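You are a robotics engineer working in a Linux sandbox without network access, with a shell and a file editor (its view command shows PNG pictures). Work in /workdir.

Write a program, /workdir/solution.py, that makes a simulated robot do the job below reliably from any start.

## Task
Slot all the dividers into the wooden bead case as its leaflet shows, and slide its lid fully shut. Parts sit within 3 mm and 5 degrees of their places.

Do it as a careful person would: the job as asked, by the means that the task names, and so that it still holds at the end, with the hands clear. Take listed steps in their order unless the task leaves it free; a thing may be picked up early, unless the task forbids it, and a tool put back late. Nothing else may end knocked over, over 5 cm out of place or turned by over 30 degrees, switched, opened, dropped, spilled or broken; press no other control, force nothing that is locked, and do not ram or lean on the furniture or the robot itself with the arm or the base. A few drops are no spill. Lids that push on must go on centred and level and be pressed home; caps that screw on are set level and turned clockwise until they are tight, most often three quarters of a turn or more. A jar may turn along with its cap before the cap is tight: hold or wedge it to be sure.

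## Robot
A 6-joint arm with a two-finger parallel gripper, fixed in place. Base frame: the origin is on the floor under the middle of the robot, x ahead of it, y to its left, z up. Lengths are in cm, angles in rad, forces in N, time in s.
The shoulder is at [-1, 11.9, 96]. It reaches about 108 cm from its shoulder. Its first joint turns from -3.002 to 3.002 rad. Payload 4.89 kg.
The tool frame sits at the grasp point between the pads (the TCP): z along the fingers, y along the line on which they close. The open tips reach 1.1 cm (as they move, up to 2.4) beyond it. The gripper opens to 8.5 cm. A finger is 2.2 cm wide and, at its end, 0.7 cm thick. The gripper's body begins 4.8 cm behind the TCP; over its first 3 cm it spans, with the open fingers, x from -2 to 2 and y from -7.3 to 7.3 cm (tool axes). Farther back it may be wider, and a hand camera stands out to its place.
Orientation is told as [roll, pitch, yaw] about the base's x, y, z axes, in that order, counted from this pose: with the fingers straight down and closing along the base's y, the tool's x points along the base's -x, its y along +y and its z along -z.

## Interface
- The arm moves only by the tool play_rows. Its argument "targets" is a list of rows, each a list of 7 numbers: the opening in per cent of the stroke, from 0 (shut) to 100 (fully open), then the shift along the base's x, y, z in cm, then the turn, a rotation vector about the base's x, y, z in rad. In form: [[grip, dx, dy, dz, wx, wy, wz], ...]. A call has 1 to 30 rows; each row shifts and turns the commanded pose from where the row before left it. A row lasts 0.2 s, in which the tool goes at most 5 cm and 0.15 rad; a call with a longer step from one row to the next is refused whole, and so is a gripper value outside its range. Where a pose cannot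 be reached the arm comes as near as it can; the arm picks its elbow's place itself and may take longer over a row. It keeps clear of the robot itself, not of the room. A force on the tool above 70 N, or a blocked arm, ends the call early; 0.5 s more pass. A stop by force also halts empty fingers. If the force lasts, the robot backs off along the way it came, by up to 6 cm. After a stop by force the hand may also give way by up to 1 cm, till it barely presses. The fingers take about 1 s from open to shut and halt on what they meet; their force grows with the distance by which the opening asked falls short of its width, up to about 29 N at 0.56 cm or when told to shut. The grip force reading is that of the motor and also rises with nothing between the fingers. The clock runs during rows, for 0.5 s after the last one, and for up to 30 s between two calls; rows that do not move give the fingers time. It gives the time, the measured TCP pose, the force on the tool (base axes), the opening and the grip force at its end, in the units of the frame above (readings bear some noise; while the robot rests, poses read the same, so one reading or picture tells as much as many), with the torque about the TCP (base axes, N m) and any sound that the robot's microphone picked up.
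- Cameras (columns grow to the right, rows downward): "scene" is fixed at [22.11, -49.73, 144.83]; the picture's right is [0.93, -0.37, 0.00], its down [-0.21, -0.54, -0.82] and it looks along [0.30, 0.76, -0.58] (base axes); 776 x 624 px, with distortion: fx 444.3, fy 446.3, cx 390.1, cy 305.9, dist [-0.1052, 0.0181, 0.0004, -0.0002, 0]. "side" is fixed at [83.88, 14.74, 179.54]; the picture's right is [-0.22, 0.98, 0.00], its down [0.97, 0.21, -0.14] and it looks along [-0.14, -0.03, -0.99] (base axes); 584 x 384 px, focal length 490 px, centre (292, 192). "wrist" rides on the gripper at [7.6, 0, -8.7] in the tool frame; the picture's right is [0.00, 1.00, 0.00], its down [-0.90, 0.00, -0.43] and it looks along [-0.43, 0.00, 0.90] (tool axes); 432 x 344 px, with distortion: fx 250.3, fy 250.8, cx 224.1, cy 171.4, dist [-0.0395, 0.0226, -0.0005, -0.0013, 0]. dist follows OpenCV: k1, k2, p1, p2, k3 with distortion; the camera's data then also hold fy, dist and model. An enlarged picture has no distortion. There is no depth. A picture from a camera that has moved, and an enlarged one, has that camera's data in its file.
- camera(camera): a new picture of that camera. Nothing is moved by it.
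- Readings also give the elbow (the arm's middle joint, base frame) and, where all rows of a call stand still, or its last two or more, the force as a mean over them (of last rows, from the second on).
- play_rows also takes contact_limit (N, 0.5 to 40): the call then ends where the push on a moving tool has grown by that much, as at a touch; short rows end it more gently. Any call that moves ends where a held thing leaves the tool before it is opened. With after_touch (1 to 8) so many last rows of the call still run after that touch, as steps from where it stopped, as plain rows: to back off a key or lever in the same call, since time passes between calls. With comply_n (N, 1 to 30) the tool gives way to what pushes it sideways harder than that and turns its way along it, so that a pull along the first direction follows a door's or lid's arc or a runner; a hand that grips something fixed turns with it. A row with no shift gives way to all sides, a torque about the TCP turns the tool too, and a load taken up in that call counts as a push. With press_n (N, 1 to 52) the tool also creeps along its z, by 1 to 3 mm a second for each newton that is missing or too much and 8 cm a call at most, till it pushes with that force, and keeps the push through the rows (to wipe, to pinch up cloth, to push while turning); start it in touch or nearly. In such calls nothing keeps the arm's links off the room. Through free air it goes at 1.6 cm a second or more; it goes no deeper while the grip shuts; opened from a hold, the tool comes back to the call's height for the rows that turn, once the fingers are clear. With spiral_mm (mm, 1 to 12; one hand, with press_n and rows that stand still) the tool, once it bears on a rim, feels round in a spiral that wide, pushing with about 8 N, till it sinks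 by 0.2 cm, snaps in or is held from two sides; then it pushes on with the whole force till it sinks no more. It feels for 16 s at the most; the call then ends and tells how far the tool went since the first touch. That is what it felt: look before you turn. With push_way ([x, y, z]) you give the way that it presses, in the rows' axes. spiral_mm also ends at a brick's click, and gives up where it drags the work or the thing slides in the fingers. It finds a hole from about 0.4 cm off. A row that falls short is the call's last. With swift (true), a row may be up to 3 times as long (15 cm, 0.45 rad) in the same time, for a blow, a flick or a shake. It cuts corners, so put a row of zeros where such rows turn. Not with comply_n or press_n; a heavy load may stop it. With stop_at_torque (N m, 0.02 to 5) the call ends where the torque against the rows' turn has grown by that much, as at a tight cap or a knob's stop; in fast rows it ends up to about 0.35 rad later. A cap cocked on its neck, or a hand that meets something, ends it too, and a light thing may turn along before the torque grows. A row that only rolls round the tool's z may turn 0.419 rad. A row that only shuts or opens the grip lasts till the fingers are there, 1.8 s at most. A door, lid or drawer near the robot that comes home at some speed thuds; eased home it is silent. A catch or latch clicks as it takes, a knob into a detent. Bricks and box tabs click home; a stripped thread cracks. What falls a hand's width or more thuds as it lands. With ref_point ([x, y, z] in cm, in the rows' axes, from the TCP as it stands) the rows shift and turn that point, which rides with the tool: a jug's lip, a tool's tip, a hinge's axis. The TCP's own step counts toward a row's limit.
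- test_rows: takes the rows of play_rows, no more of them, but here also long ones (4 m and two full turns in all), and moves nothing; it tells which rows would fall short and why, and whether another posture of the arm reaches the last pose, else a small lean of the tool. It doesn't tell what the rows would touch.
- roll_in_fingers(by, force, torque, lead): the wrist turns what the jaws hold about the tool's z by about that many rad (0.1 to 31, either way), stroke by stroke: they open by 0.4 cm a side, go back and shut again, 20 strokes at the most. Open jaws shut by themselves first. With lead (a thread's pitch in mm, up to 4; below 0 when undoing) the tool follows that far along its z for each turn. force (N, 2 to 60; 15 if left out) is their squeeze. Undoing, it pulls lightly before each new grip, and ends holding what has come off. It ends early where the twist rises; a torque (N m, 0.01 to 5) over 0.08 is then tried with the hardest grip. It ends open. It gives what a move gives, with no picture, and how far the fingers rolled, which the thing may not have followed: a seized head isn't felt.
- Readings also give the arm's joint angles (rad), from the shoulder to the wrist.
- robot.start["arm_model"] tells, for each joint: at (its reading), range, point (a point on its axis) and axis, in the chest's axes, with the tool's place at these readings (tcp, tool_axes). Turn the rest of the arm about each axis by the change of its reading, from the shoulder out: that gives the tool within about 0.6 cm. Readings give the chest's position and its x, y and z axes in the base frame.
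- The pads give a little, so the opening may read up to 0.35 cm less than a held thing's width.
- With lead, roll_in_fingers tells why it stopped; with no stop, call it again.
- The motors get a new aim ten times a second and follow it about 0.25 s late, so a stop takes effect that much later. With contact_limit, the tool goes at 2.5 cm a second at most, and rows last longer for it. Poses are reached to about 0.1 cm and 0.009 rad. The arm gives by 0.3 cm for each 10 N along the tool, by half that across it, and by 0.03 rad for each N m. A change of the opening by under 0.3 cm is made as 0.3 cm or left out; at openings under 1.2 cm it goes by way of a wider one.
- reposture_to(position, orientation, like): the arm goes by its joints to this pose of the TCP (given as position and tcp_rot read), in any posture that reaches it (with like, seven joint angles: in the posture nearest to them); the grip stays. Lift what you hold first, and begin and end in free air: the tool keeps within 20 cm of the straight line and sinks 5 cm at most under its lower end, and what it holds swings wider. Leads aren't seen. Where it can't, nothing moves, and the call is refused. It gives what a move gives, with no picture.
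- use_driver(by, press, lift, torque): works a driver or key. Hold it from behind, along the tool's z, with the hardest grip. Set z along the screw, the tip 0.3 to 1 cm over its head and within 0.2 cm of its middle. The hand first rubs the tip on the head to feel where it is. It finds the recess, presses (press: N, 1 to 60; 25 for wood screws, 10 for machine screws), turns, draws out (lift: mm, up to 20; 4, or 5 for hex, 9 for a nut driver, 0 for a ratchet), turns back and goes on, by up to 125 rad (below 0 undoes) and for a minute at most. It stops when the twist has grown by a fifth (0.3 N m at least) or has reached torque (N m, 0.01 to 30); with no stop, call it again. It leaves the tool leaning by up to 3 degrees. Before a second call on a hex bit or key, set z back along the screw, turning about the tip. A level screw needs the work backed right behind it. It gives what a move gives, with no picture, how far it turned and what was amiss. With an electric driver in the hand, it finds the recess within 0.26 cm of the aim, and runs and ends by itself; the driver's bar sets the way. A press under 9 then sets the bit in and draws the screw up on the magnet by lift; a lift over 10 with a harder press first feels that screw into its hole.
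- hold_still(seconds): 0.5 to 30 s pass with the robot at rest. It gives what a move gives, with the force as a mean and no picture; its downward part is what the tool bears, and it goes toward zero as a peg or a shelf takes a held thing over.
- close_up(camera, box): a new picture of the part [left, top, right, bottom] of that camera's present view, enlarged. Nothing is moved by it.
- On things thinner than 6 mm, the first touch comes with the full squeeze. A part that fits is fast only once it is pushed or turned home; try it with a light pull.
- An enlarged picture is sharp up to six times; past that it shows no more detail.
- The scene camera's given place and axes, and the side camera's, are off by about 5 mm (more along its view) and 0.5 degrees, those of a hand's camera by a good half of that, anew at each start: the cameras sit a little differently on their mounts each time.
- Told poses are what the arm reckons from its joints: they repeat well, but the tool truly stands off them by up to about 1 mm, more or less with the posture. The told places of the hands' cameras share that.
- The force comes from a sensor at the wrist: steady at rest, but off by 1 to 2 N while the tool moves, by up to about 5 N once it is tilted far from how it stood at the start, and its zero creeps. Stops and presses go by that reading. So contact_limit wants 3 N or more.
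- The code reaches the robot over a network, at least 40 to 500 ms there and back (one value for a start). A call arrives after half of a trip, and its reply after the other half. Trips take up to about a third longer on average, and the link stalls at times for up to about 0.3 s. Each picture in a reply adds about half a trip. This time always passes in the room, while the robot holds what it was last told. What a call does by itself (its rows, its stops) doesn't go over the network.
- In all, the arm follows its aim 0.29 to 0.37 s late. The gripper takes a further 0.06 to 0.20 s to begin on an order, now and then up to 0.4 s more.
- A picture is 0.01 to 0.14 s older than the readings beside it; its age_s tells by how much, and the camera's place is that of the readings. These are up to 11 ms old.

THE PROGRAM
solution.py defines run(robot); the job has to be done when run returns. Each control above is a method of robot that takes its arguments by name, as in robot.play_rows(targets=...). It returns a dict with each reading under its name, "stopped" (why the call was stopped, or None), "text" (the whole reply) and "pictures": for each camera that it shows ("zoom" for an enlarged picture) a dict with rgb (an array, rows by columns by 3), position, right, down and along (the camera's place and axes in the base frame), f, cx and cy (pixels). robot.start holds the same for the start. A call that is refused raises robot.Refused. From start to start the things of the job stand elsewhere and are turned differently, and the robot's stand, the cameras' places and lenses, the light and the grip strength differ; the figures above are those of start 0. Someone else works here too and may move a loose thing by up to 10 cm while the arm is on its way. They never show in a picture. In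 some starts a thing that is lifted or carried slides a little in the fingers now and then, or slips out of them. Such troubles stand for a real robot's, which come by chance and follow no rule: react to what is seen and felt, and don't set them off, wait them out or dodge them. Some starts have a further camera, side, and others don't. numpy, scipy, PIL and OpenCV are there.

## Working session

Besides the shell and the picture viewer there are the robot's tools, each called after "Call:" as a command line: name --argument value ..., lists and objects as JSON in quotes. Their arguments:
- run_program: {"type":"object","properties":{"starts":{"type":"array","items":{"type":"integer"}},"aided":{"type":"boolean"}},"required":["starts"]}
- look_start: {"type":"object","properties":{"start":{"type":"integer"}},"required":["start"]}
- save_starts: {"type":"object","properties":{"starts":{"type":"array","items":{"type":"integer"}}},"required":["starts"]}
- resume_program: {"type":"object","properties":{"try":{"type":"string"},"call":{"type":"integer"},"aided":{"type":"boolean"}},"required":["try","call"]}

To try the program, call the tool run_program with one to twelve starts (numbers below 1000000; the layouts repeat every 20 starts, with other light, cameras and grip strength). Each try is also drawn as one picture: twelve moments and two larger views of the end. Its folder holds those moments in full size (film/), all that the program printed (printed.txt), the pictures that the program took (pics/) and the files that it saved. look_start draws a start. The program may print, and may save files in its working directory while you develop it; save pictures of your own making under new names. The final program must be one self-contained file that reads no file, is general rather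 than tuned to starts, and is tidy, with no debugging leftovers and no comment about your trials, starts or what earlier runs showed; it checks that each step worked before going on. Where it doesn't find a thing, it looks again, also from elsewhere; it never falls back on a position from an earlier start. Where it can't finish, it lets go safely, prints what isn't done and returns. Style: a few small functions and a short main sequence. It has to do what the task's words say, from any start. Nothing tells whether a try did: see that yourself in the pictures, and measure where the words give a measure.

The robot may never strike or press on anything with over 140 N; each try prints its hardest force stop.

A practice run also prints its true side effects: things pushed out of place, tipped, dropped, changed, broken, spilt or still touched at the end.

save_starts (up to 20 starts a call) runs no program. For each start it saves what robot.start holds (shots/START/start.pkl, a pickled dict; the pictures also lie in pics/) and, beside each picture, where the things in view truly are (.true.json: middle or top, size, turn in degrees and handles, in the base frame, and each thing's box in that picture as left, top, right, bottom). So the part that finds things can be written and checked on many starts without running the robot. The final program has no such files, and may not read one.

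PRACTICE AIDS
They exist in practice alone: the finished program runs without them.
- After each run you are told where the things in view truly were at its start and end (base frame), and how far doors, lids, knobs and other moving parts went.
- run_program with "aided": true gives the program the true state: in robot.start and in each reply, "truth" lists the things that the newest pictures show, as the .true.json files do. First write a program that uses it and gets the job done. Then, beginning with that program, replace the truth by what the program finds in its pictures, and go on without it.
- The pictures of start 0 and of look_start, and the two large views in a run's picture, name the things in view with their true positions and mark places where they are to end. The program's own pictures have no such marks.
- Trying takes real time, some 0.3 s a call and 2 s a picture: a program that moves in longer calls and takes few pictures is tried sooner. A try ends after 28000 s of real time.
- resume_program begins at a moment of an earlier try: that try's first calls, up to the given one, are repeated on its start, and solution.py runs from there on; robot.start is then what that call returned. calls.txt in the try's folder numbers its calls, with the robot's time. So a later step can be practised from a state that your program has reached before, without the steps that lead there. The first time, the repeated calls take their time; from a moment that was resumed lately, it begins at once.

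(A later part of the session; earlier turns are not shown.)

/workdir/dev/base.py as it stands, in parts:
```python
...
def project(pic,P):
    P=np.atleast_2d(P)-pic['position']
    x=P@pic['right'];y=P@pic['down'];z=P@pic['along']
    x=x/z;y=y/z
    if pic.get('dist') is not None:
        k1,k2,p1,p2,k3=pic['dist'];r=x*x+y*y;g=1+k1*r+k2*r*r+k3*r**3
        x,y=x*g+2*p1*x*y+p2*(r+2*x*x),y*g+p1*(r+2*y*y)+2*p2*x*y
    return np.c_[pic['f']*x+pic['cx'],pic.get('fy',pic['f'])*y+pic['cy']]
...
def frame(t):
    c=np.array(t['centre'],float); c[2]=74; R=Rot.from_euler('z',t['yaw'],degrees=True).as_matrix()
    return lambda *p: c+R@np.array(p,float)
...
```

View /workdir/pics/a.png

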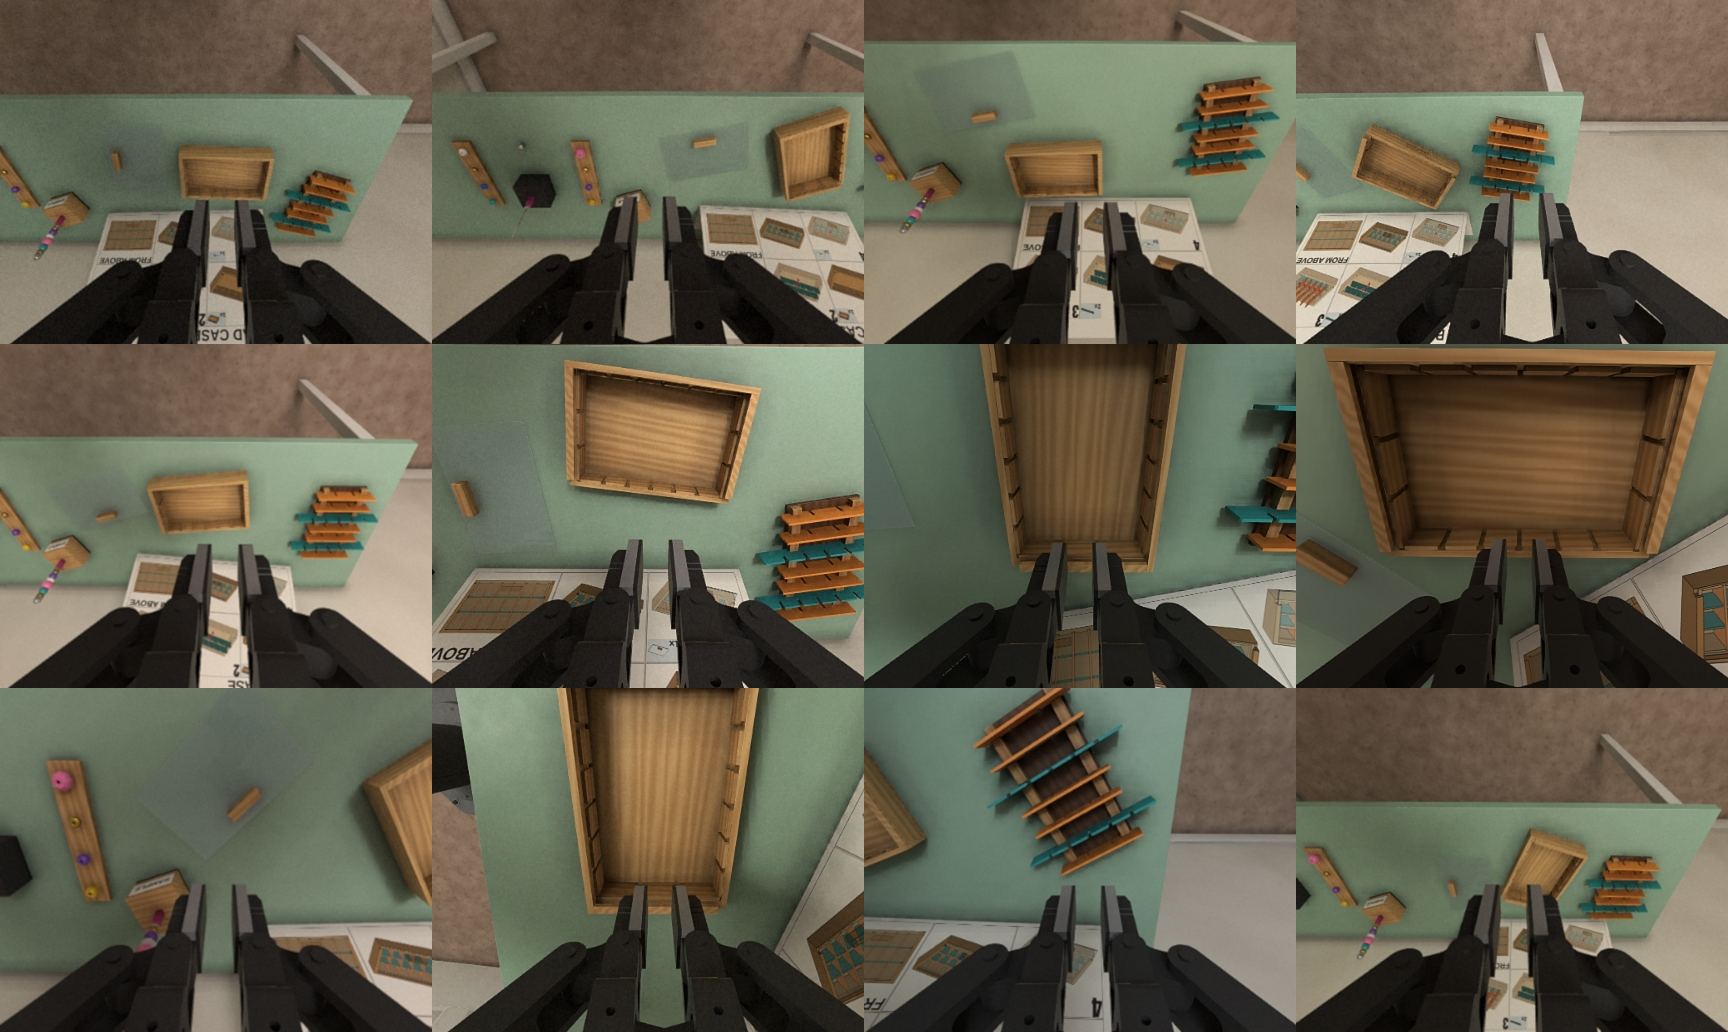

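```bash
cd /workdir; cat > dev/col.py <<'EOF'
import sys; sys.path.insert(0,'dev')
from base import *
S=[20,21,23,24,25,27,28,29,32,33,37,39]
def samp(pic,P):
    uv=project(pic,np.array(P)).round().astype(int); ok=(uv[:,0]>=0)&(uv[:,0]<432)&(uv[:,1]>=0)&(uv[:,1]<195)
    return pic['rgb'][uv[ok,1],uv[ok,0]].astype(float)
ch=lambda c: np.stack([np.log((c[...,0]+2)/(c[...,1]+2)),np.log((c[...,2]+2)/(c[...,1]+2))],-1)
for s in S:
    L={t:pickle.load(open(f'runs/007_start{s}/{t}.pkl','rb')) for t in ['s1','c0','l0','r0']}
    im=L['s1']['pictures']['wrist']['rgb'].astype(float)[:260]
    im=cv2.blur(im,(5,5)); c=ch(im); g=-(c[...,0]+c[...,1]*0.5); ok=(im[...,1]>50)&(c[...,1]<0)
    m=ok&(g>np.percentile(g[ok],80)); t=np.median(im[m],0); t0=ch(t)
    out=[f'{s} table {t.round().astype(int)} {t0.round(2)}']
    def stat(tag,key,name,pts):
        r=L[key]; C=np.vstack([samp(r['pictures']['wrist'],[frame(T)(*p) for p in pts]) for T in r['truth'] if T['name']==name])
        if len(C): d=ch(C)-t0; out.append(f'{tag} '+' '.join('%.2f..%.2f'%tuple(np.percentile(d[:,k],[10,90])) for k in (0,1)))
    G=lambda a,b,z:[(x,y,z) for x in np.linspace(-a,a,15) for y in np.linspace(-b,b,9)]
    stat('case','c0','wooden bead case',G(9,6,3)); stat('ring','c0','wooden bead case',[(x,y,0) for x in np.linspace(-10,10,20) for y in (-9,9)])
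    stat('lid','l0','sliding lid',[(x,y+2,z) for x,y,z in G(8,3,.3)]); stat('or','r0','short divider',G(5,0,3.0)); stat('teal','r0','long divider',G(8,0,3.0))
    print(' | '.join(out))
EOF
python3 dev/col.py
```

```text
20 table [ 91 105  85] [-0.14 -0.21] | case 0.38..0.54 -0.48..-0.21 | ring -0.00..0.04 -0.02..0.03 | lid -0.01..0.04 0.04..0.09 | or 0.54..0.76 -0.89..-0.21 | teal -0.92..-0.11 0.01..0.15
21 table [ 92 104  83] [-0.12 -0.22] | case 0.39..0.52 -0.38..-0.21 | ring -0.00..0.03 -0.02..0.03 | lid -0.01..0.04 0.04..0.08 | or 0.39..0.78 -1.14..-0.28 | teal -0.63..-0.09 0.00..0.13
23 table [119 136 107] [-0.13 -0.23] | case 0.43..0.53 -0.46..-0.24 | ring 0.02..0.06 -0.07..0.01 | lid 0.03..0.06 0.04..0.07 | or 0.47..0.74 -0.78..-0.16 | teal -0.81..0.20 0.02..0.15
24 table [113 131 107] [-0.15 -0.2 ] | case 0.40..0.48 -0.34..-0.23 | ring -0.00..0.04 -0.02..0.02 | lid 0.01..0.04 0.05..0.07 | or 0.50..1.07 -2.15..-0.36 | teal -0.70..-0.05 -0.17..0.11
25 table [117 132 107] [-0.12 -0.2 ] | case 0.39..0.54 -0.47..-0.23 | ring -0.00..0.03 -0.01..0.02 | lid 0.01..0.04 0.04..0.07 | or 0.53..0.80 -0.82..-0.35 | teal -0.82..-0.49 0.11..0.16
27 table [108 123 101] [-0.13 -0.19] | case 0.38..0.52 -0.39..-0.19 | ring -0.01..0.03 -0.00..0.04 | lid 0.01..0.04 0.05..0.08 | or 0.52..0.85 -0.91..-0.28 | teal -0.82..-0.15 -0.12..0.15
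28 table [102 123 103] [-0.19 -0.18] | case 0.41..0.52 -0.42..-0.23 | ring 0.00..0.04 -0.01..0.02 | lid 0.01..0.04 0.04..0.06 | or 0.55..0.76 -0.91..-0.31 | teal -0.90..-0.49 0.13..0.16
29 table [108 121  98] [-0.11 -0.21] | case 0.42..0.54 -0.53..-0.23 | ring 0.01..0.04 -0.02..0.02 | lid 0.03..0.05 0.05..0.06 | or 0.56..1.19 -2.09..-0.35 | teal -0.81..-0.15 -0.05..0.12
32 table [100 113  94] [-0.12 -0.18] | case 0.41..0.50 -0.37..-0.23 | ring 0.01..0.05 -0.05..0.03 | lid 0.01..0.06 0.04..0.07 | or 0.56..0.68 -0.61..-0.39 | teal -0.62..-0.46 0.13..0.16
33 table [112 131 105] [-0.15 -0.22] | case 0.41..0.50 -0.40..-0.21 | ring -0.00..0.04 -0.02..0.02 | lid 0.02..0.06 0.04..0.07 | or 0.48..0.80 -1.16..-0.20 | teal -1.02..-0.05 -0.01..0.14
37 table [104 127 110] [-0.2  -0.14] | case 0.43..0.53 -0.45..-0.23 | ring 0.01..0.04 -0.03..0.00 | lid 0.02..0.05 0.04..0.06 | or 0.59..0.70 -0.68..-0.38 | teal -0.81..-0.38 0.10..0.14
39 table [ 98 114  90] [-0.14 -0.23] | case 0.39..0.50 -0.36..-0.20 | ring -0.01..0.01 0.01..0.03 | lid -0.01..0.02 0.05..0.08 | or 0.39..1.06 -1.78..-0.09 | teal -0.54..0.43 -0.31..0.13
```

```bash
cd /workdir; cat > dev/vis.py <<'EOF'
from collections import namedtuple

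import cv2
import numpy as np
from scipy.ndimage import gaussian_filter1d, map_coordinates
from scipy.optimize import least_squares
from scipy.spatial.transform import Rotation

inv = np.linalg.inv

# Sizes in cm. A thing's frame lies in the middle of its underside, x along its length.
LEDGE = 3.35
Shape = namedtuple('Shape', 'name size tint')
CASE = Shape('case', (19.8, 13.2, 4.2), (1, -1, 0))
LONG = Shape('long divider', (17.9, 0.3, 2.8), (-1, 0.5, 0.5))
SHORT = Shape('short divider', (11.9, 0.3, 2.8), (1, -0.5, -0.5))
HANDLE = Shape('lid', (4.8, 1.2, 1.6), (1, -0.5, -0.5))


def frame(x=0., y=0., z=0., yaw=0., pitch=0., roll=0.):
    pose = np.eye(4)
    pose[:3, :3] = Rotation.from_euler('xyz', [roll, pitch, yaw]).as_matrix()
    pose[:3, 3] = x, y, z
    return pose


def carry(pose, points):
    return np.asarray(points, float) @ pose[:3, :3].T + pose[:3, 3]


def yaw_of(pose):
    return np.arctan2(pose[1, 0], pose[0, 0])


def wrap(angle, period=2 * np.pi):
    return (angle + period / 2) % period - period / 2


def table_colour(rgb):
    rgb = cv2.blur(rgb.astype(np.float32), (5, 5)).reshape(-1, 3) + 2
    rgb = rgb[(rgb[:, 1] > 50) & (rgb[:, 2] < rgb[:, 1])]
    green = rgb[:, 1] / (rgb[:, 0] + rgb[:, 2] / 2)
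    return np.median(rgb[green > np.percentile(green, 82)], axis=0)


def classes(rgb):
    """Masks of the materials in colours that are scaled so that the table is grey."""
    red, blue = (np.log((rgb[..., i] + 2) / (rgb[..., 1] + 2)) for i in (0, 2))
    lit = rgb.max(axis=-1) > 25
    return {'table': lit & (abs(red - 0.02) < 0.11) & (abs(blue) < 0.13),
            'wood': lit & (red > 0.27) & (red < 0.58) & (blue < -0.12) & (blue > -0.62),
            LONG.name: lit & (red < -0.3),
            SHORT.name: lit & (red > 0.54) & (blue < -0.3)}


class View:
    """A picture of the hand's camera, with the pose of the hand that took it."""

    def __init__(self, picture, hand, white, mount):
        self.rgb = picture['rgb'] * (100 / white)
        self.hand, self.mount = hand, mount
        self.told = np.eye(4)
        self.told[:3] = np.transpose([picture[k] for k in ('right', 'down', 'along', 'position')])
        self.focal = np.array([picture['f'], picture.get('fy', picture['f'])])
        self.centre = np.array([picture['cx'], picture['cy']])
        self.dist = np.zeros(5) if picture.get('dist') is None else picture['dist']

    @property
    def camera(self):
        return self.told @ self.mount

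    def pixels(self, points, camera=None):
        local = carry(inv(self.camera if camera is None else camera), points)
        x, y = (local[..., i] / np.maximum(local[..., 2], 0.1) for i in (0, 1))
        k1, k2, p1, p2, k3 = self.dist
        r = np.minimum(x * x + y * y, 2)
        gain = 1 + r * (k1 + r * (k2 + r * k3))
        bent = (x * gain + 2 * p1 * x * y + p2 * (r + 2 * x * x), y * gain + 2 * p2 * x * y + p1 * (r + 2 * y * y))
        return np.stack(bent, axis=-1) * self.focal + self.centre

    def shows(self, pixels):
        """Which pixels lie in the picture and clear of the nearly shut fingers."""
        x, y = np.moveaxis((pixels - self.centre) / self.focal, -1, 0)
        fingers = (y > 0.05) & (abs(x + 0.03) < np.maximum(0.25, 1.75 * (y - 0.15)))
        return ((pixels >= 1) & (pixels <= np.array(self.rgb.shape[1::-1]) - 2)).all(axis=-1) & ~fingers

    def colours(self, pixels):
        where = [pixels[..., 1] - 0.5, pixels[..., 0] - 0.5]
        return np.stack([map_coordinates(self.rgb[..., i], where, order=1, mode='nearest') for i in range(3)], axis=-1)

    def plan(self, points):
        """Materials and colours at these points of the room; nothing is set where they don't show."""
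        pixels = self.pixels(points)
        seen = self.shows(pixels)
        rgb = self.colours(pixels)
        return {'seen': seen, 'rgb': rgb, **{name: mask & seen for name, mask in classes(rgb).items()}}


def grid(centre, z, half, cell):
    steps = np.arange(-round(half / cell), round(half / cell) + 1) * cell
    return np.stack(np.broadcast_arrays(centre[0] + steps[:, None], centre[1] + steps, z), axis=-1)


def search(points, layers, yaws, reach):
    """Best level poses for a pattern, as (score, pose). A layer is a map and the zone (of x, y) it is averaged on."""
    cell = points[1, 0, 0] - points[0, 0, 0]
    around = grid((0, 0), 0, reach, cell)
    best, turn = np.full(points.shape[:2], -np.inf), np.zeros(points.shape[:2])
    for yaw in yaws:
        local = carry(frame(yaw=-yaw), around)
        score = 0
        for image, zone in layers:
            kernel = zone(local[..., 0], local[..., 1]).astype(np.float32)
            score = score + cv2.filter2D(image.astype(np.float32), -1, kernel / kernel.sum(), borderType=cv2.BORDER_CONSTANT)
        turn[score > best] = yaw
        best = np.maximum(best, score)
    peaks = np.argwhere(best >= cv2.dilate(best, np.ones((9, 9))))
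    peaks = sorted(map(tuple, peaks), key=lambda at: -best[at])[:12]
    return [(best[at], frame(*points[at], turn[at])) for at in peaks]


def block(half_x, half_y, hole=(0, 0), at=(0, 0)):
    """The zone of a rectangle, with or without a hole."""
    def zone(x, y):
        x, y = abs(x - at[0]), abs(y - at[1])
        return (x <= half_x) & (y <= half_y) & ~((x < hole[0]) & (y < hole[1]))
    return zone


def outline(shape, eye):
    """Points on the outline of a box as seen from eye, with directions along and out of it."""
    size = np.array(shape.size)
    ends = np.array([[-0.5, -0.5, 0], [0.5, 0.5, 1]]) * size
    facing = [eye < ends[0], eye > ends[1]]
    found = []
    for along, a, b in ((0, 1, 2), (1, 2, 0), (2, 0, 1)):
        count = int(np.clip(size[along] / 0.25, 6, 50))
        for i, j in ((0, 0), (0, 1), (1, 0), (1, 1)):
            if facing[i][a] != facing[j][b]:
                edge = np.zeros((3, count, 3))
                margin = min(0.3, size[along] / 3)
                edge[0, :, along] = np.linspace(ends[0, along] + margin, ends[1, along] - margin, count)
                edge[0, :, a], edge[0, :, b] = ends[i, a], ends[j, b]
                edge[1, :, along], edge[2, :, a], edge[2, :, b] = 1, 2 * i - 1, 2 * j - 1
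                found.append(edge)
    points, along, out = np.concatenate(found, axis=1)
    if shape is CASE:
        low = points[:, 1] < -5.6
        points[low, 2] = np.minimum(points[low, 2], LEDGE)
    return points, along, out


def find_edges(view, shape, pose, reach):
    """For each point of the outline: the pixel where the thing's colour ends, and whether there is one."""
    points, along, out = outline(shape, carry(inv(pose), view.camera[:3, 3]))
    at, ahead, beside = (view.pixels(carry(pose, points + 0.05 * d)) for d in (0, along, out))
    normal = (ahead - at)[:, ::-1] * (1, -1)
    normal *= (np.sign(np.sum(normal * (beside - at), axis=1)) / (np.linalg.norm(normal, axis=1) + 1e-9))[:, None]
    span = max(3., reach * view.focal[0] / np.linalg.norm(view.camera[:3, 3] - pose[:3, 3]))
    steps = np.arange(-span - 3, span + 3.1, 0.5)
    track = at[:, None] + steps[:, None] * normal[:, None]
    rgb = view.colours(track)
    fall = -gaussian_filter1d(rgb @ shape.tint, 1.6, axis=1, order=1) * view.shows(track)
    if shape is CASE:
        fall *= np.roll(classes(rgb)['table'], -6, axis=1)
    rows, peak = np.arange(len(at)), 6 + np.argmax((fall * (1 - 0.3 * abs(steps) / span))[:, 6:-6], axis=1)
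    before, top, after = (fall[rows, peak + k] for k in (-1, 0, 1))
    shift = steps[peak] + 0.25 * np.clip((before - after) / np.minimum(before - 2 * top + after, -1e-6), -1, 1)
    shown = view.shows(at - 3 * normal) & view.shows(at + 3 * normal)
    return points[shown], along[shown], normal[shown], (at + shift[:, None] * normal)[shown], (top > 1.5)[shown]


Fit = namedtuple('Fit', 'pose mount share counts error')


def fit(views, shape, pose, slack, reaches, mount_slack=(0,) * 6):
    """Lay the thing's outline on its edges in the views. slack tells how far each of x, y, z, yaw, pitch and roll
    may be off; mount_slack tells the same for the camera on its mount."""
    slack = np.r_[slack, mount_slack]
    free = slack > 0

    def unpack(values):
        full = np.zeros(12)
        full[free] = values * slack[free]
        return pose @ frame(*full[:6]), views[0].mount @ frame(*full[6:])

    def misses(values):
        placed, mount = unpack(values)
        return np.concatenate([np.sum((view.pixels(carry(placed, points), view.told @ mount) - edge) * normal, axis=1)
                               + 99 * ~sharp for view, (points, _, normal, edge, sharp) in zip(views, edges)])

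    values = np.zeros(free.sum())
    for reach in reaches:
        edges = [find_edges(view, shape, unpack(values)[0], reach) for view in views]
        sharp = np.concatenate([e[4] for e in edges])
        values = least_squares(lambda v: np.r_[misses(v)[sharp], 0.5 * v], values, loss='cauchy',
                               f_scale=0.3 + 2 * reach, max_nfev=40).x
    off = abs(misses(values))
    good = off < 1
    counts = np.concatenate([e[1] for e in edges])[good].sum(axis=0)
    return Fit(*unpack(values), good.sum() / max(len(good), 1), counts, np.mean(np.minimum(np.r_[off, 1], 1) ** 2))
EOF
cat > dev/t1.py <<'EOF'
import sys,pickle,time; sys.path.insert(0,'dev')
from vis import *
S=[20,21,23,24,25,27,28,29,32,33,37,39]
def hand(r): return frame(*r['position'],*r['tcp_rot'][::-1])
for s in S:
    L={t:pickle.load(open(f'runs/007_start{s}/{t}.pkl','rb')) for t in ['s0','s1','s2','c0','c1','c2','l0','r0']}
    white=table_colour(np.vstack([L[k]['pictures']['wrist']['rgb'] for k in ('s0','s1','s2')]))
    V={k:View(r['pictures']['wrist'],hand(r),white,np.eye(4)) for k,r in L.items()}
    T={t['name']:t for k in L for t in L[k]['truth']}
    t0=time.time()
    def clash(z):
        P=grid((75,0),z,50,1.); pl=[V[k].plan(P) for k in ('s0','s1','s2')]
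        bad=sum(((a['table']!=b['table'])&a['seen']&b['seen']).sum() for a,b in zip(pl,pl[1:]+pl[:1]))
        return bad/sum(((a['table']|b['table'])&a['seen']&b['seen']).sum() for a,b in zip(pl,pl[1:]+pl[:1]))
    z=min(np.arange(60,90,.5),key=clash)
    P=grid((75,0),z+2,50,.5); pl=[V[k].plan(P) for k in ('s0','s1','s2')]
    n=np.maximum(sum(p['seen']*1. for p in pl),1); wood=sum(p['wood']*1. for p in pl)/n; tab=sum(p['table']*1. for p in pl)/n
    c=search(P,[(wood-tab,block(9.4,6.1)),(tab,block(13,9.7,(11.4,8.1)))],np.radians(np.arange(0,180,5)),17)
    tc=T['wooden bead case']
    out=f"{s} z {z} case {c[0][0]:.2f} {(c[0][1][:2,3]-tc['centre'][:2]).round(1)} {np.degrees(wrap(yaw_of(c[0][1])-np.radians(tc['yaw']),np.pi)):.0f} next {[round(float(x[0]),2) for x in c[1:4]]}"
    p=c[0][1]@frame(z=-2)
    vs=[V['c0'],V['c1'],V['c2']]
    fs=[]
    for flip in (0,np.pi):
        f=fit(vs[:1],CASE,p@frame(yaw=flip),(2,2,1,.1,0,0),(2,1,.4))
        f=fit(vs,CASE,f.pose,(2,2,1,.1,0,0),(1,.6,.3,.2),(.3,.3,.3,.006,.006,.006)); fs.append(f)
    fs.sort(key=lambda f:f.error); f=fs[0]
    print(out,'| fit',(f.pose[:3,3]-[*tc['centre'][:2],74]).round(2),round(np.degrees(wrap(yaw_of(f.pose)-np.radians(tc['yaw']))),1),'share %.2f err %.3f vs %.3f'%(f.share,f.error,fs[1].error),f.counts,f.mount[:3,3].round(2),Rotation.from_matrix(f.mount[:3,:3]).as_rotvec().round(4),'%.1fs'%(time.time()-t0))
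EOF
python3 dev/t1.py
```

```text
Traceback (most recent call last):
  File "/workdir/dev/t1.py", line 8, in <module>
    V={k:View(r['pictures']['wrist'],hand(r),white,np.eye(4)) for k,r in L.items()}
                                     ~~~~^^^
  File "/workdir/dev/t1.py", line 4, in hand
    def hand(r): return frame(*r['position'],*r['tcp_rot'][::-1])
                               ~^^^^^^^^^^^^
KeyError: 'position'
```

```bash
cd /workdir; python3 -c "
import pickle
r=pickle.load(open('runs/007_start20/c0.pkl','rb')); print(r.keys()); print(r['text']); print({k:v for k,v in r['pictures']['wrist'].items() if k!='rgb'})"
sed -i "s/^def hand(r).*/def hand(r): return np.eye(4)/" dev/t1.py; python3 dev/t1.py
```

```text
dict_keys(['stopped', 'text', 'taken', 'truth', 'pictures'])
taken
{'position': array([ 70.93,   5.27, 106.53]), 'right': array([-0.0027,  1.    ,  0.0019]), 'down': array([0.9032, 0.0016, 0.4293]), 'along': array([ 0.4293,  0.0028, -0.9032]), 'f': 250.3, 'cx': 224.1, 'cy': 171.4, 'fy': 250.8, 'dist': array([-0.0395,  0.0226, -0.0005, -0.0013,  0.    ]), 'model': 'radial', 'age_s': 0.036}
20 z 75.0 case 1.96 [-0.5 -0.4] 2 next [0.92, 0.91, 0.9] | fit [ 0.11  0.03 -0.1 ] -0.2 share 0.97 err 0.070 vs 0.430 [257. 195.   0.] [ 0.04 -0.15 -0.06] [-0.0023  0.0052  0.0017] 2.2s
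21 z 74.5 case 1.93 [-0.1 -0.3] 2 next [1.05, 1.0, 0.93] | fit [-0.11  0.01 -0.41] -0.0 share 0.86 err 0.179 vs 0.328 [233. 125.   0.] [ 0.02 -0.18 -0.04] [-0.0049  0.0098  0.0019] 2.1s
23 z 76.5 case 1.75 [-1.9  0.5] 2 next [1.05, 0.96, 0.84] | fit [-0.05 -0.07  0.  ] -0.4 share 0.86 err 0.178 vs 0.369 [212. 191.   0.] [-0.14  0.    0.02] [0.0106 0.0002 0.0005] 2.1s
24 z 75.0 case 1.86 [-1.1  0. ] 3 next [1.07, 0.94, 0.84] | fit [-0.06 -0.09 -0.24] -0.2 share 0.94 err 0.105 vs 0.559 [254. 168.   0.] [-0.06  0.05  0.04] [-0.0022 -0.0065 -0.0021] 2.3s
25 z 77.5 case 1.94 [-2.1  0.4] -1 next [1.01, 0.98, 0.87] | fit [-0.06  0.01  0.5 ] -0.6 share 0.97 err 0.068 vs 0.279 [248. 199.   0.] [ 0.04  0.19 -0.  ] [ 0.0032 -0.0053 -0.0016] 1.9s
27 z 75.0 case 1.97 [-0.2  0. ] 2 next [0.95, 0.94, 0.92] | fit [ 0.05 -0.01  0.23] -0.1 share 0.88 err 0.143 vs 0.451 [211. 199.   0.] [0.11 0.26 0.07] [ 0.0014 -0.0051 -0.002 ] 2.2s
28 z 76.0 case 1.94 [-0.2 -0.2] 1 next [1.05, 0.89, 0.72] | fit [-0.42 -0.11 -0.01] -0.5 share 0.53 err 0.499 vs 0.761 [170.  48.   0.] [ 0.13 -0.09 -0.05] [0.0085 0.0015 0.0004] 2.7s
29 z 75.5 case 1.85 [-1.8  0.6] -1 next [0.91, 0.91, 0.9] | fit [-0.07  0.19 -0.19] -0.5 share 0.98 err 0.052 vs 0.339 [218. 187.   0.] [ 0.11 -0.02 -0.11] [-0.0031 -0.0021 -0.0013] 2.2s
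32 z 77.0 case 1.87 [-1.1 -0.8] -1 next [1.01, 0.87, 0.86] | fit [-0.01 -0.04  0.21] -0.6 share 0.79 err 0.281 vs 0.299 [235. 104.   0.] [0.02 0.19 0.04] [-0.0013  0.0068  0.0026] 2.1s
33 z 75.5 case 1.95 [ 6.4 -7.2] 3 next [0.97, 0.95, 0.94] | fit [ 6.96 -6.88 -0.55] 2.0 share 0.61 err 0.407 vs 0.520 [184.  98.   0.] [-0.15 -0.2  -0.08] [ 0.0019 -0.0018 -0.0005] 2.1s
37 z 76.5 case 1.95 [-0.9  0.2] -1 next [0.99, 0.96, 0.95] | fit [ 0.06 -0.03 -0.12] -0.3 share 1.00 err 0.037 vs 0.257 [256. 202.   0.] [-0.02 -0.05  0.  ] [ 0.0012 -0.0009 -0.0008] 2.1s
39 z 75.5 case 1.85 [-1.3 -0.5] 0 next [1.05, 0.92, 0.81] | fit [-0.02  0.15  0.58] -0.7 share 0.50 err 0.519 vs 0.793 [130.  75.   0.] [0.24 0.16 0.1 ] [-0.005   0.0017  0.0005] 2.3s
```

```bash
cd /workdir; cat > dev/t2.py <<'EOF'
import sys,pickle,time; sys.path.insert(0,'dev')
from vis import *
def draw(view,shape,pose,reach=.3,k=1.5):
    im=cv2.resize(np.clip(view.rgb*[1.05,1.2,1.0],0,255).astype(np.uint8),None,fx=k,fy=k,interpolation=cv2.INTER_CUBIC)
    pts,al,n,e,sh=find_edges(view,shape,pose,reach); at=view.pixels(carry(pose,pts))
    d=np.sum((e-at)*n,1)
    for a,nn,dd,s in zip(at,n,d,sh):
        p=tuple((a*k).astype(int).tolist()); q=tuple(((a+nn*dd*8)*k).astype(int).tolist())
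        cv2.line(im,p,q if s else p,(255,0,0) if s else (0,0,255),1)
    return im
if __name__=='__main__':
  rows=[]
  for s in [28,39]:
    L={t:pickle.load(open(f'runs/007_start{s}/{t}.pkl','rb')) for t in ['s0','s1','s2','c0','c1','c2']}
    white=table_colour(np.vstack([L[k]['pictures']['wrist']['rgb'] for k in ('s0','s1','s2')]))
    V={k:View(r['pictures']['wrist'],np.eye(4),white,np.eye(4)) for k,r in L.items()}
    tc=[t for t in L['c0']['truth'] if 'wooden' in t['name']][0]
    p=frame(*tc['centre'][:2],74,np.radians(tc['yaw']))
    vs=[V['c0'],V['c1'],V['c2']]
    f=fit(vs,CASE,p,(2,2,1,.1,0,0),(1,.6,.6,.3,.2),(.3,.3,.3,.006,.006,.006))
    print(f.share,f.error,f.pose[:3,3],f.mount[:3,3],[L[k]['pictures']['wrist']['age_s'] for k in ('c0','c1','c2')])
    for v in vs: v.mount=f.mount
    rows.append(np.hstack([draw(v,CASE,f.pose,.5,1.2) for v in vs]))
  cv2.imwrite('pics/a.png',np.vstack(rows)[...,::-1])
EOF
python3 dev/t2.py; cat runs/007_start28/calls.txt | sed -n 7,12p
```

```text
0.5331695331695332 0.49838486338418053 [59.77493295 -4.9088723  73.98276874] [ 0.14425836 -0.08838911 -0.042009  ] [0.04, 0.039, 0.038]
0.5641646489104116 0.4529003747336931 [79.27111312 10.6215494  74.49024505] [0.20541401 0.19222563 0.15286669] [0.027, 0.04, 0.04]
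7 10.3 s play_rows
8 10.5 s camera
9 12.1 s play_rows
10 12.4 s camera
11 15.8 s play_rows
12 16.1 s camera
```

View /workdir/pics/a.png

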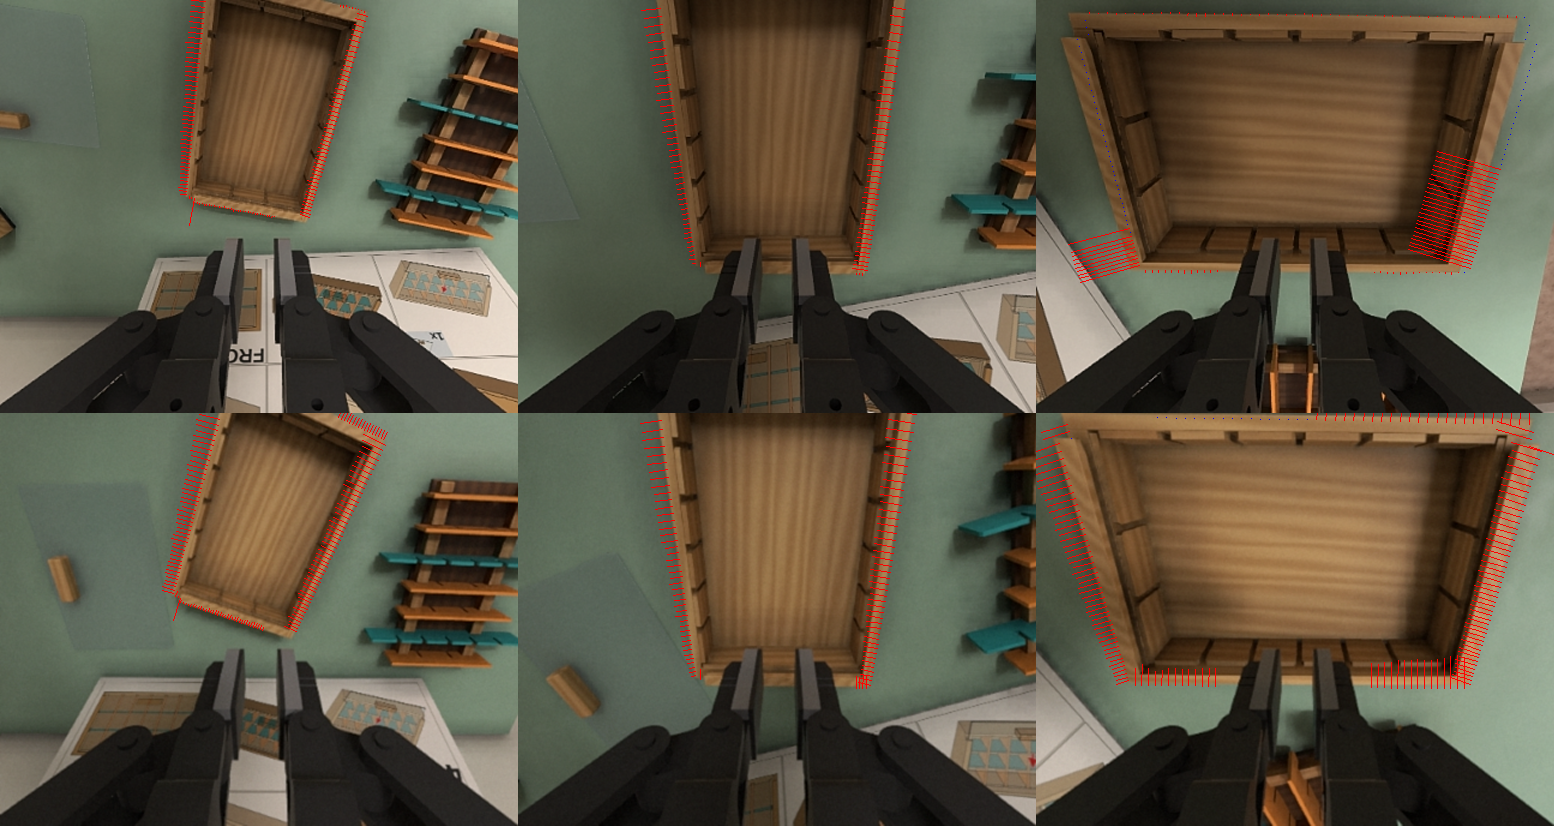

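```bash
cd /workdir; python3 - <<'EOF'
s=open('dev/vis.py').read()
old=s[s.index("        values = least_squares("):s.index("    off = abs(misses(values))")]
new='''        miss = misses(values)
        slope = np.stack([(misses(values + 0.01 * step) - miss) / 0.01 for step in np.eye(len(values))], axis=1)
        change = np.zeros(len(values))
        for scale in np.geomspace(30 * reach, 0.3 + 2 * reach, 8):
            weighted = slope.T * sharp / (1 + ((miss + slope @ change) / scale) ** 2)
            change = -np.linalg.solve(weighted @ slope + np.eye(len(values)), weighted @ miss + values)
        values = values + change
'''
s=s.replace(old,new).replace("from scipy.optimize import least_squares\n","")
open('dev/vis.py','w').write(s)
EOF
python3 dev/t1.py | sed 's/.*next [^|]*//'
```

```text
| fit [ 0.11  0.03 -0.1 ] -0.3 share 0.97 err 0.077 vs 0.419 [256. 196.   0.] [ 0.05 -0.16 -0.08] [-0.0028  0.0047  0.002 ] 1.7s
| fit [-0.11  0.   -0.39] -0.2 share 0.87 err 0.174 vs 0.423 [236. 129.   0.] [ 0.06 -0.14 -0.06] [-0.0037  0.0078  0.0035] 1.7s
| fit [-0.05 -0.07  0.02] -0.4 share 0.87 err 0.168 vs 0.469 [218. 191.   0.] [-0.14  0.01  0.  ] [0.0106 0.0001 0.0003] 1.8s
| fit [-0.07 -0.08 -0.22] -0.2 share 0.95 err 0.093 vs 0.559 [254. 174.   0.] [-0.08  0.05  0.03] [-0.0025 -0.0055 -0.0026] 1.7s
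| fit [-0.07  0.01  0.44] -0.6 share 0.96 err 0.074 vs 0.304 [248. 197.   0.] [0.02 0.15 0.04] [ 0.003  -0.0045 -0.0021] 1.6s
| fit [ 0.05 -0.01  0.19] -0.1 share 0.88 err 0.143 vs 0.461 [211. 199.   0.] [0.11 0.24 0.1 ] [ 0.0013 -0.0048 -0.0025] 1.7s
| fit [0.02 0.18 0.03] 179.5 share 0.67 err 0.372 vs 0.497 [206.  66.   0.] [ 0.04  0.02 -0.  ] [-0.0007  0.0081  0.0038] 1.6s
| fit [-0.07  0.19 -0.27] -0.5 share 0.98 err 0.055 vs 0.326 [220. 187.   0.] [ 0.11 -0.04 -0.05] [-0.0029 -0.0026 -0.0015] 1.7s
| fit [0.   0.04 0.16] -0.7 share 0.86 err 0.201 vs 0.304 [236. 134.   0.] [0.13 0.04 0.  ] [-0.0058  0.0053  0.0023] 1.6s
| fit [ 6.98 -6.86 -0.54] 2.0 share 0.61 err 0.406 vs 0.548 [183.  99.   0.] [-0.13 -0.23 -0.11] [ 0.0004 -0.0018 -0.0006] 1.6s
| fit [ 0.06 -0.04 -0.1 ] -0.4 share 1.00 err 0.033 vs 0.342 [256. 204.   0.] [-0.02 -0.05 -0.02] [ 0.0009 -0.0011 -0.0006] 1.7s
| fit [-0.03  0.11  0.53] -0.8 share 0.59 err 0.424 vs 0.711 [159.  86.   0.] [0.19 0.2  0.1 ] [-0.0032  0.0027  0.0009] 1.7s
```

```bash
cd /workdir; cat > dev/t3.py <<'EOF'
import sys,pickle,time; sys.path.insert(0,'dev')
from vis import *
for s in [21,28,32,37,39]:
    L={t:pickle.load(open(f'runs/007_start{s}/{t}.pkl','rb')) for t in ['s0','s1','s2','c0','c1','c2']}
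    white=table_colour(np.vstack([L[k]['pictures']['wrist']['rgb'] for k in ('s0','s1','s2')]))
    V={k:View(r['pictures']['wrist'],np.eye(4),white,np.eye(4)) for k,r in L.items()}
    for k in ['c0','c1','c2']:
        tc=[t for t in L[k]['truth'] if 'wooden' in t['name']][0]
        p=frame(*tc['centre'][:2],74,np.radians(tc['yaw']))
        f=fit([V[k]],CASE,p,(2,2,1,.1,0,0),(1,.6,.3,.2))
        g=fit([V[k]],CASE,p,(2,2,1,.1,.02,.02),(1,.6,.3,.2))
        print(s,k,tc['centre'],(f.pose[:3,3]-p[:3,3]).round(2),round(np.degrees(yaw_of(f.pose)),2),'%.2f %.3f'%(f.share,f.error),f.counts,'| tilt free',(g.pose[:3,3]-p[:3,3]).round(2),g.pose[:2,2].round(3),'%.3f'%g.error, V[k].told[:3,2].round(3))
EOF
python3 dev/t3.py
```

```text
21 c0 [71.6, 14.8, 76.1] [-0.08 -0.36 -0.39] -156.97 1.00 0.022 [90. 61.  0.] | tilt free [-0.09 -0.36 -0.37] [0.006 0.005] 0.018 [ 0.428  0.003 -0.904]
21 c1 [71.6, 14.8, 76.1] [ 0.07 -0.26 -0.41] -157.06 0.99 0.061 [89.  4.  0.] | tilt free [ 0.11 -0.25 -0.41] [0.004 0.01 ] 0.037 [ 0.397  0.168 -0.902]
21 c2 [71.6, 14.8, 76.1] [-0.41 -0.23 -0.38] -157.06 0.94 0.137 [76. 91.  0.] | tilt free [-0.41 -0.2  -0.37] [ 0.009 -0.005] 0.088 [ 0.166 -0.396 -0.903]
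28 c0 [60.2, -4.8, 76.1] [-0.07 -0.42  0.05] -11.48 1.00 0.014 [95. 47.  0.] | tilt free [-0.07 -0.42  0.05] [ 0.    -0.002] 0.013 [ 0.433  0.002 -0.901]
28 c1 [60.2, -4.8, 76.1] [-0.14 -0.44 -0.  ] -11.48 1.00 0.020 [88.  5.  0.] | tilt free [-0.14 -0.44 -0.  ] [ 0.001 -0.003] 0.017 [ 0.424 -0.078 -0.902]
28 c2 [60.2, -4.8, 76.1] [ 0.39 -0.02  0.08] -11.49 1.00 0.034 [ 77. 100.   0.] | tilt free [ 0.39 -0.02  0.08] [-0.002 -0.001] 0.031 [ 0.085  0.425 -0.901]
32 c0 [64.6, 1.8, 76.1] [-0.28 -0.32  0.17] -144.65 1.00 0.017 [87. 71.  0.] | tilt free [-0.27 -0.33  0.17] [-0.001  0.005] 0.016 [ 0.431  0.003 -0.902]
32 c1 [64.6, 1.8, 76.1] [-0.07 -0.37  0.13] -144.72 0.99 0.034 [87.  5.  0.] | tilt free [-0.07 -0.38  0.13] [-0.002  0.006] 0.033 [ 0.343  0.254 -0.904]
32 c2 [64.6, 1.8, 76.1] [-0.4  -0.01  0.15] -144.69 1.00 0.037 [ 77. 100.   0.] | tilt free [-0.39  0.    0.15] [0.004 0.001] 0.028 [ 0.252 -0.345 -0.904]
37 c0 [60.9, 1.3, 76.1] [ 0.14  0.03 -0.06] -69.34 1.00 0.018 [ 97. 100.   0.] | tilt free [ 0.15  0.03 -0.06] [-0.006 -0.002] 0.015 [ 0.43  -0.    -0.903]
37 c1 [60.9, 1.3, 76.1] [ 0.16 -0.15 -0.13] -69.31 1.00 0.026 [82.  5.  0.] | tilt free [ 0.15 -0.12 -0.12] [-0.002  0.004] 0.017 [ 0.152 -0.4   -0.904]
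37 c2 [60.9, 1.3, 76.1] [ 0.11  0.03 -0.09] -69.37 1.00 0.042 [ 77. 100.   0.] | tilt free [ 0.12  0.03 -0.09] [-0.003 -0.004] 0.021 [ 0.402  0.149 -0.903]
39 c0 [79.3, 10.5, 76.1] [-0.46 -0.33  0.53] -20.47 1.00 0.016 [90. 54.  0.] | tilt free [-0.46 -0.33  0.53] [0.001 0.   ] 0.016 [ 0.432  0.001 -0.902]
39 c1 [79.3, 10.5, 76.1] [-0.54 -0.11  0.48] -20.47 1.00 0.030 [86.  6.  0.] | tilt free [-0.52 -0.12  0.48] [ 0.005 -0.001] 0.017 [ 0.403 -0.146 -0.903]
39 c2 [79.3, 10.5, 76.1] [ 0.19 -0.48  0.53] -20.33 1.00 0.084 [ 28. 100.   0.] | tilt free [ 0.18 -0.46  0.52] [-0.005  0.008] 0.040 [ 0.148  0.4   -0.904]
```

```bash
cd /workdir; python3 - <<'EOF'
s=open('dev/vis.py').read()
s=s.replace("def find_edges(view, shape, pose, reach):","def find_edges(view, shape, pose, mount, reach):")
s=s.replace('''    points, along, out = outline(shape, carry(inv(pose), view.camera[:3, 3]))
    at, ahead, beside = (view.pixels(carry(pose, points + 0.05 * d)) for d in (0, along, out))''','''    camera = view.told @ mount
    points, along, out = outline(shape, carry(inv(pose), camera[:3, 3]))
    at, ahead, beside = (view.pixels(carry(pose, points + 0.05 * d), camera) for d in (0, along, out))''')
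s=s.replace("np.linalg.norm(view.camera[:3, 3] - pose[:3, 3])","np.linalg.norm(camera[:3, 3] - pose[:3, 3])")
s=s.replace("find_edges(view, shape, unpack(values)[0], reach)","find_edges(view, shape, *unpack(values), reach)")
open('dev/vis.py','w').write(s)
EOF
sed -i 's/find_edges(view,shape,pose,reach)/find_edges(view,shape,pose,view.mount,reach)/' dev/t2.py
python3 dev/t1.py | sed 's/.*next [^|]*//'
```

```text
| fit [ 0.11  0.03 -0.1 ] -0.3 share 0.97 err 0.065 vs 0.274 [256. 198.   0.] [ 0.05 -0.18 -0.08] [-0.0031  0.005   0.0022] 1.7s
| fit [-0.14  0.05 -0.35] -0.0 share 0.97 err 0.052 vs 0.213 [255. 157.   0.] [ 0.25 -0.22 -0.11] [-0.006   0.0045  0.0017] 1.7s
| fit [-0.04 -0.05  0.02] -0.4 share 0.94 err 0.094 vs 0.288 [244. 199.   0.] [-0.13 -0.08 -0.04] [0.0085 0.0002 0.0003] 1.7s
| fit [-0.03 -0.12 -0.19] -0.4 share 0.99 err 0.029 vs 0.303 [245. 196.   0.] [-0.28  0.11  0.05] [-0.0025 -0.0019 -0.0003] 1.7s
| fit [-0.06  0.01  0.44] -0.5 share 0.98 err 0.038 vs 0.274 [220. 196.   0.] [0.04 0.19 0.06] [ 0.0038 -0.0051 -0.0024] 1.7s
| fit [ 0.05 -0.02  0.19] -0.1 share 0.99 err 0.030 vs 0.252 [262. 199.   0.] [0.1  0.2  0.09] [-0.0005 -0.0049 -0.0026] 1.7s
| fit [-0.1   0.06  0.06] -0.4 share 1.00 err 0.037 vs 0.167 [259. 150.   0.] [0.53 0.   0.  ] [ 0.0009 -0.0008 -0.0015] 1.7s
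| fit [-0.07  0.18 -0.27] -0.5 share 0.98 err 0.051 vs 0.277 [232. 187.   0.] [ 0.11 -0.05 -0.04] [-0.0031 -0.0025 -0.0015] 1.8s
| fit [-0.05 -0.01  0.15] -0.7 share 1.00 err 0.023 vs 0.248 [251. 176.   0.] [0.21 0.17 0.08] [-0.0011  0.0031  0.0009] 1.7s
| fit [ 6.97 -6.86 -0.55] 2.0 share 0.61 err 0.397 vs 0.545 [180. 103.   0.] [-0.15 -0.25 -0.12] [ 0.0006 -0.0015 -0.0004] 1.7s
| fit [ 0.06 -0.03 -0.1 ] -0.4 share 1.00 err 0.025 vs 0.331 [256. 205.   0.] [-0.01 -0.04 -0.01] [ 0.0014 -0.0014 -0.0007] 1.7s
| fit [0.02 0.05 0.54] -0.4 share 1.00 err 0.030 vs 0.275 [209. 159.   0.] [0.26 0.3  0.14] [-0.0052  0.004   0.0013] 1.7s
```

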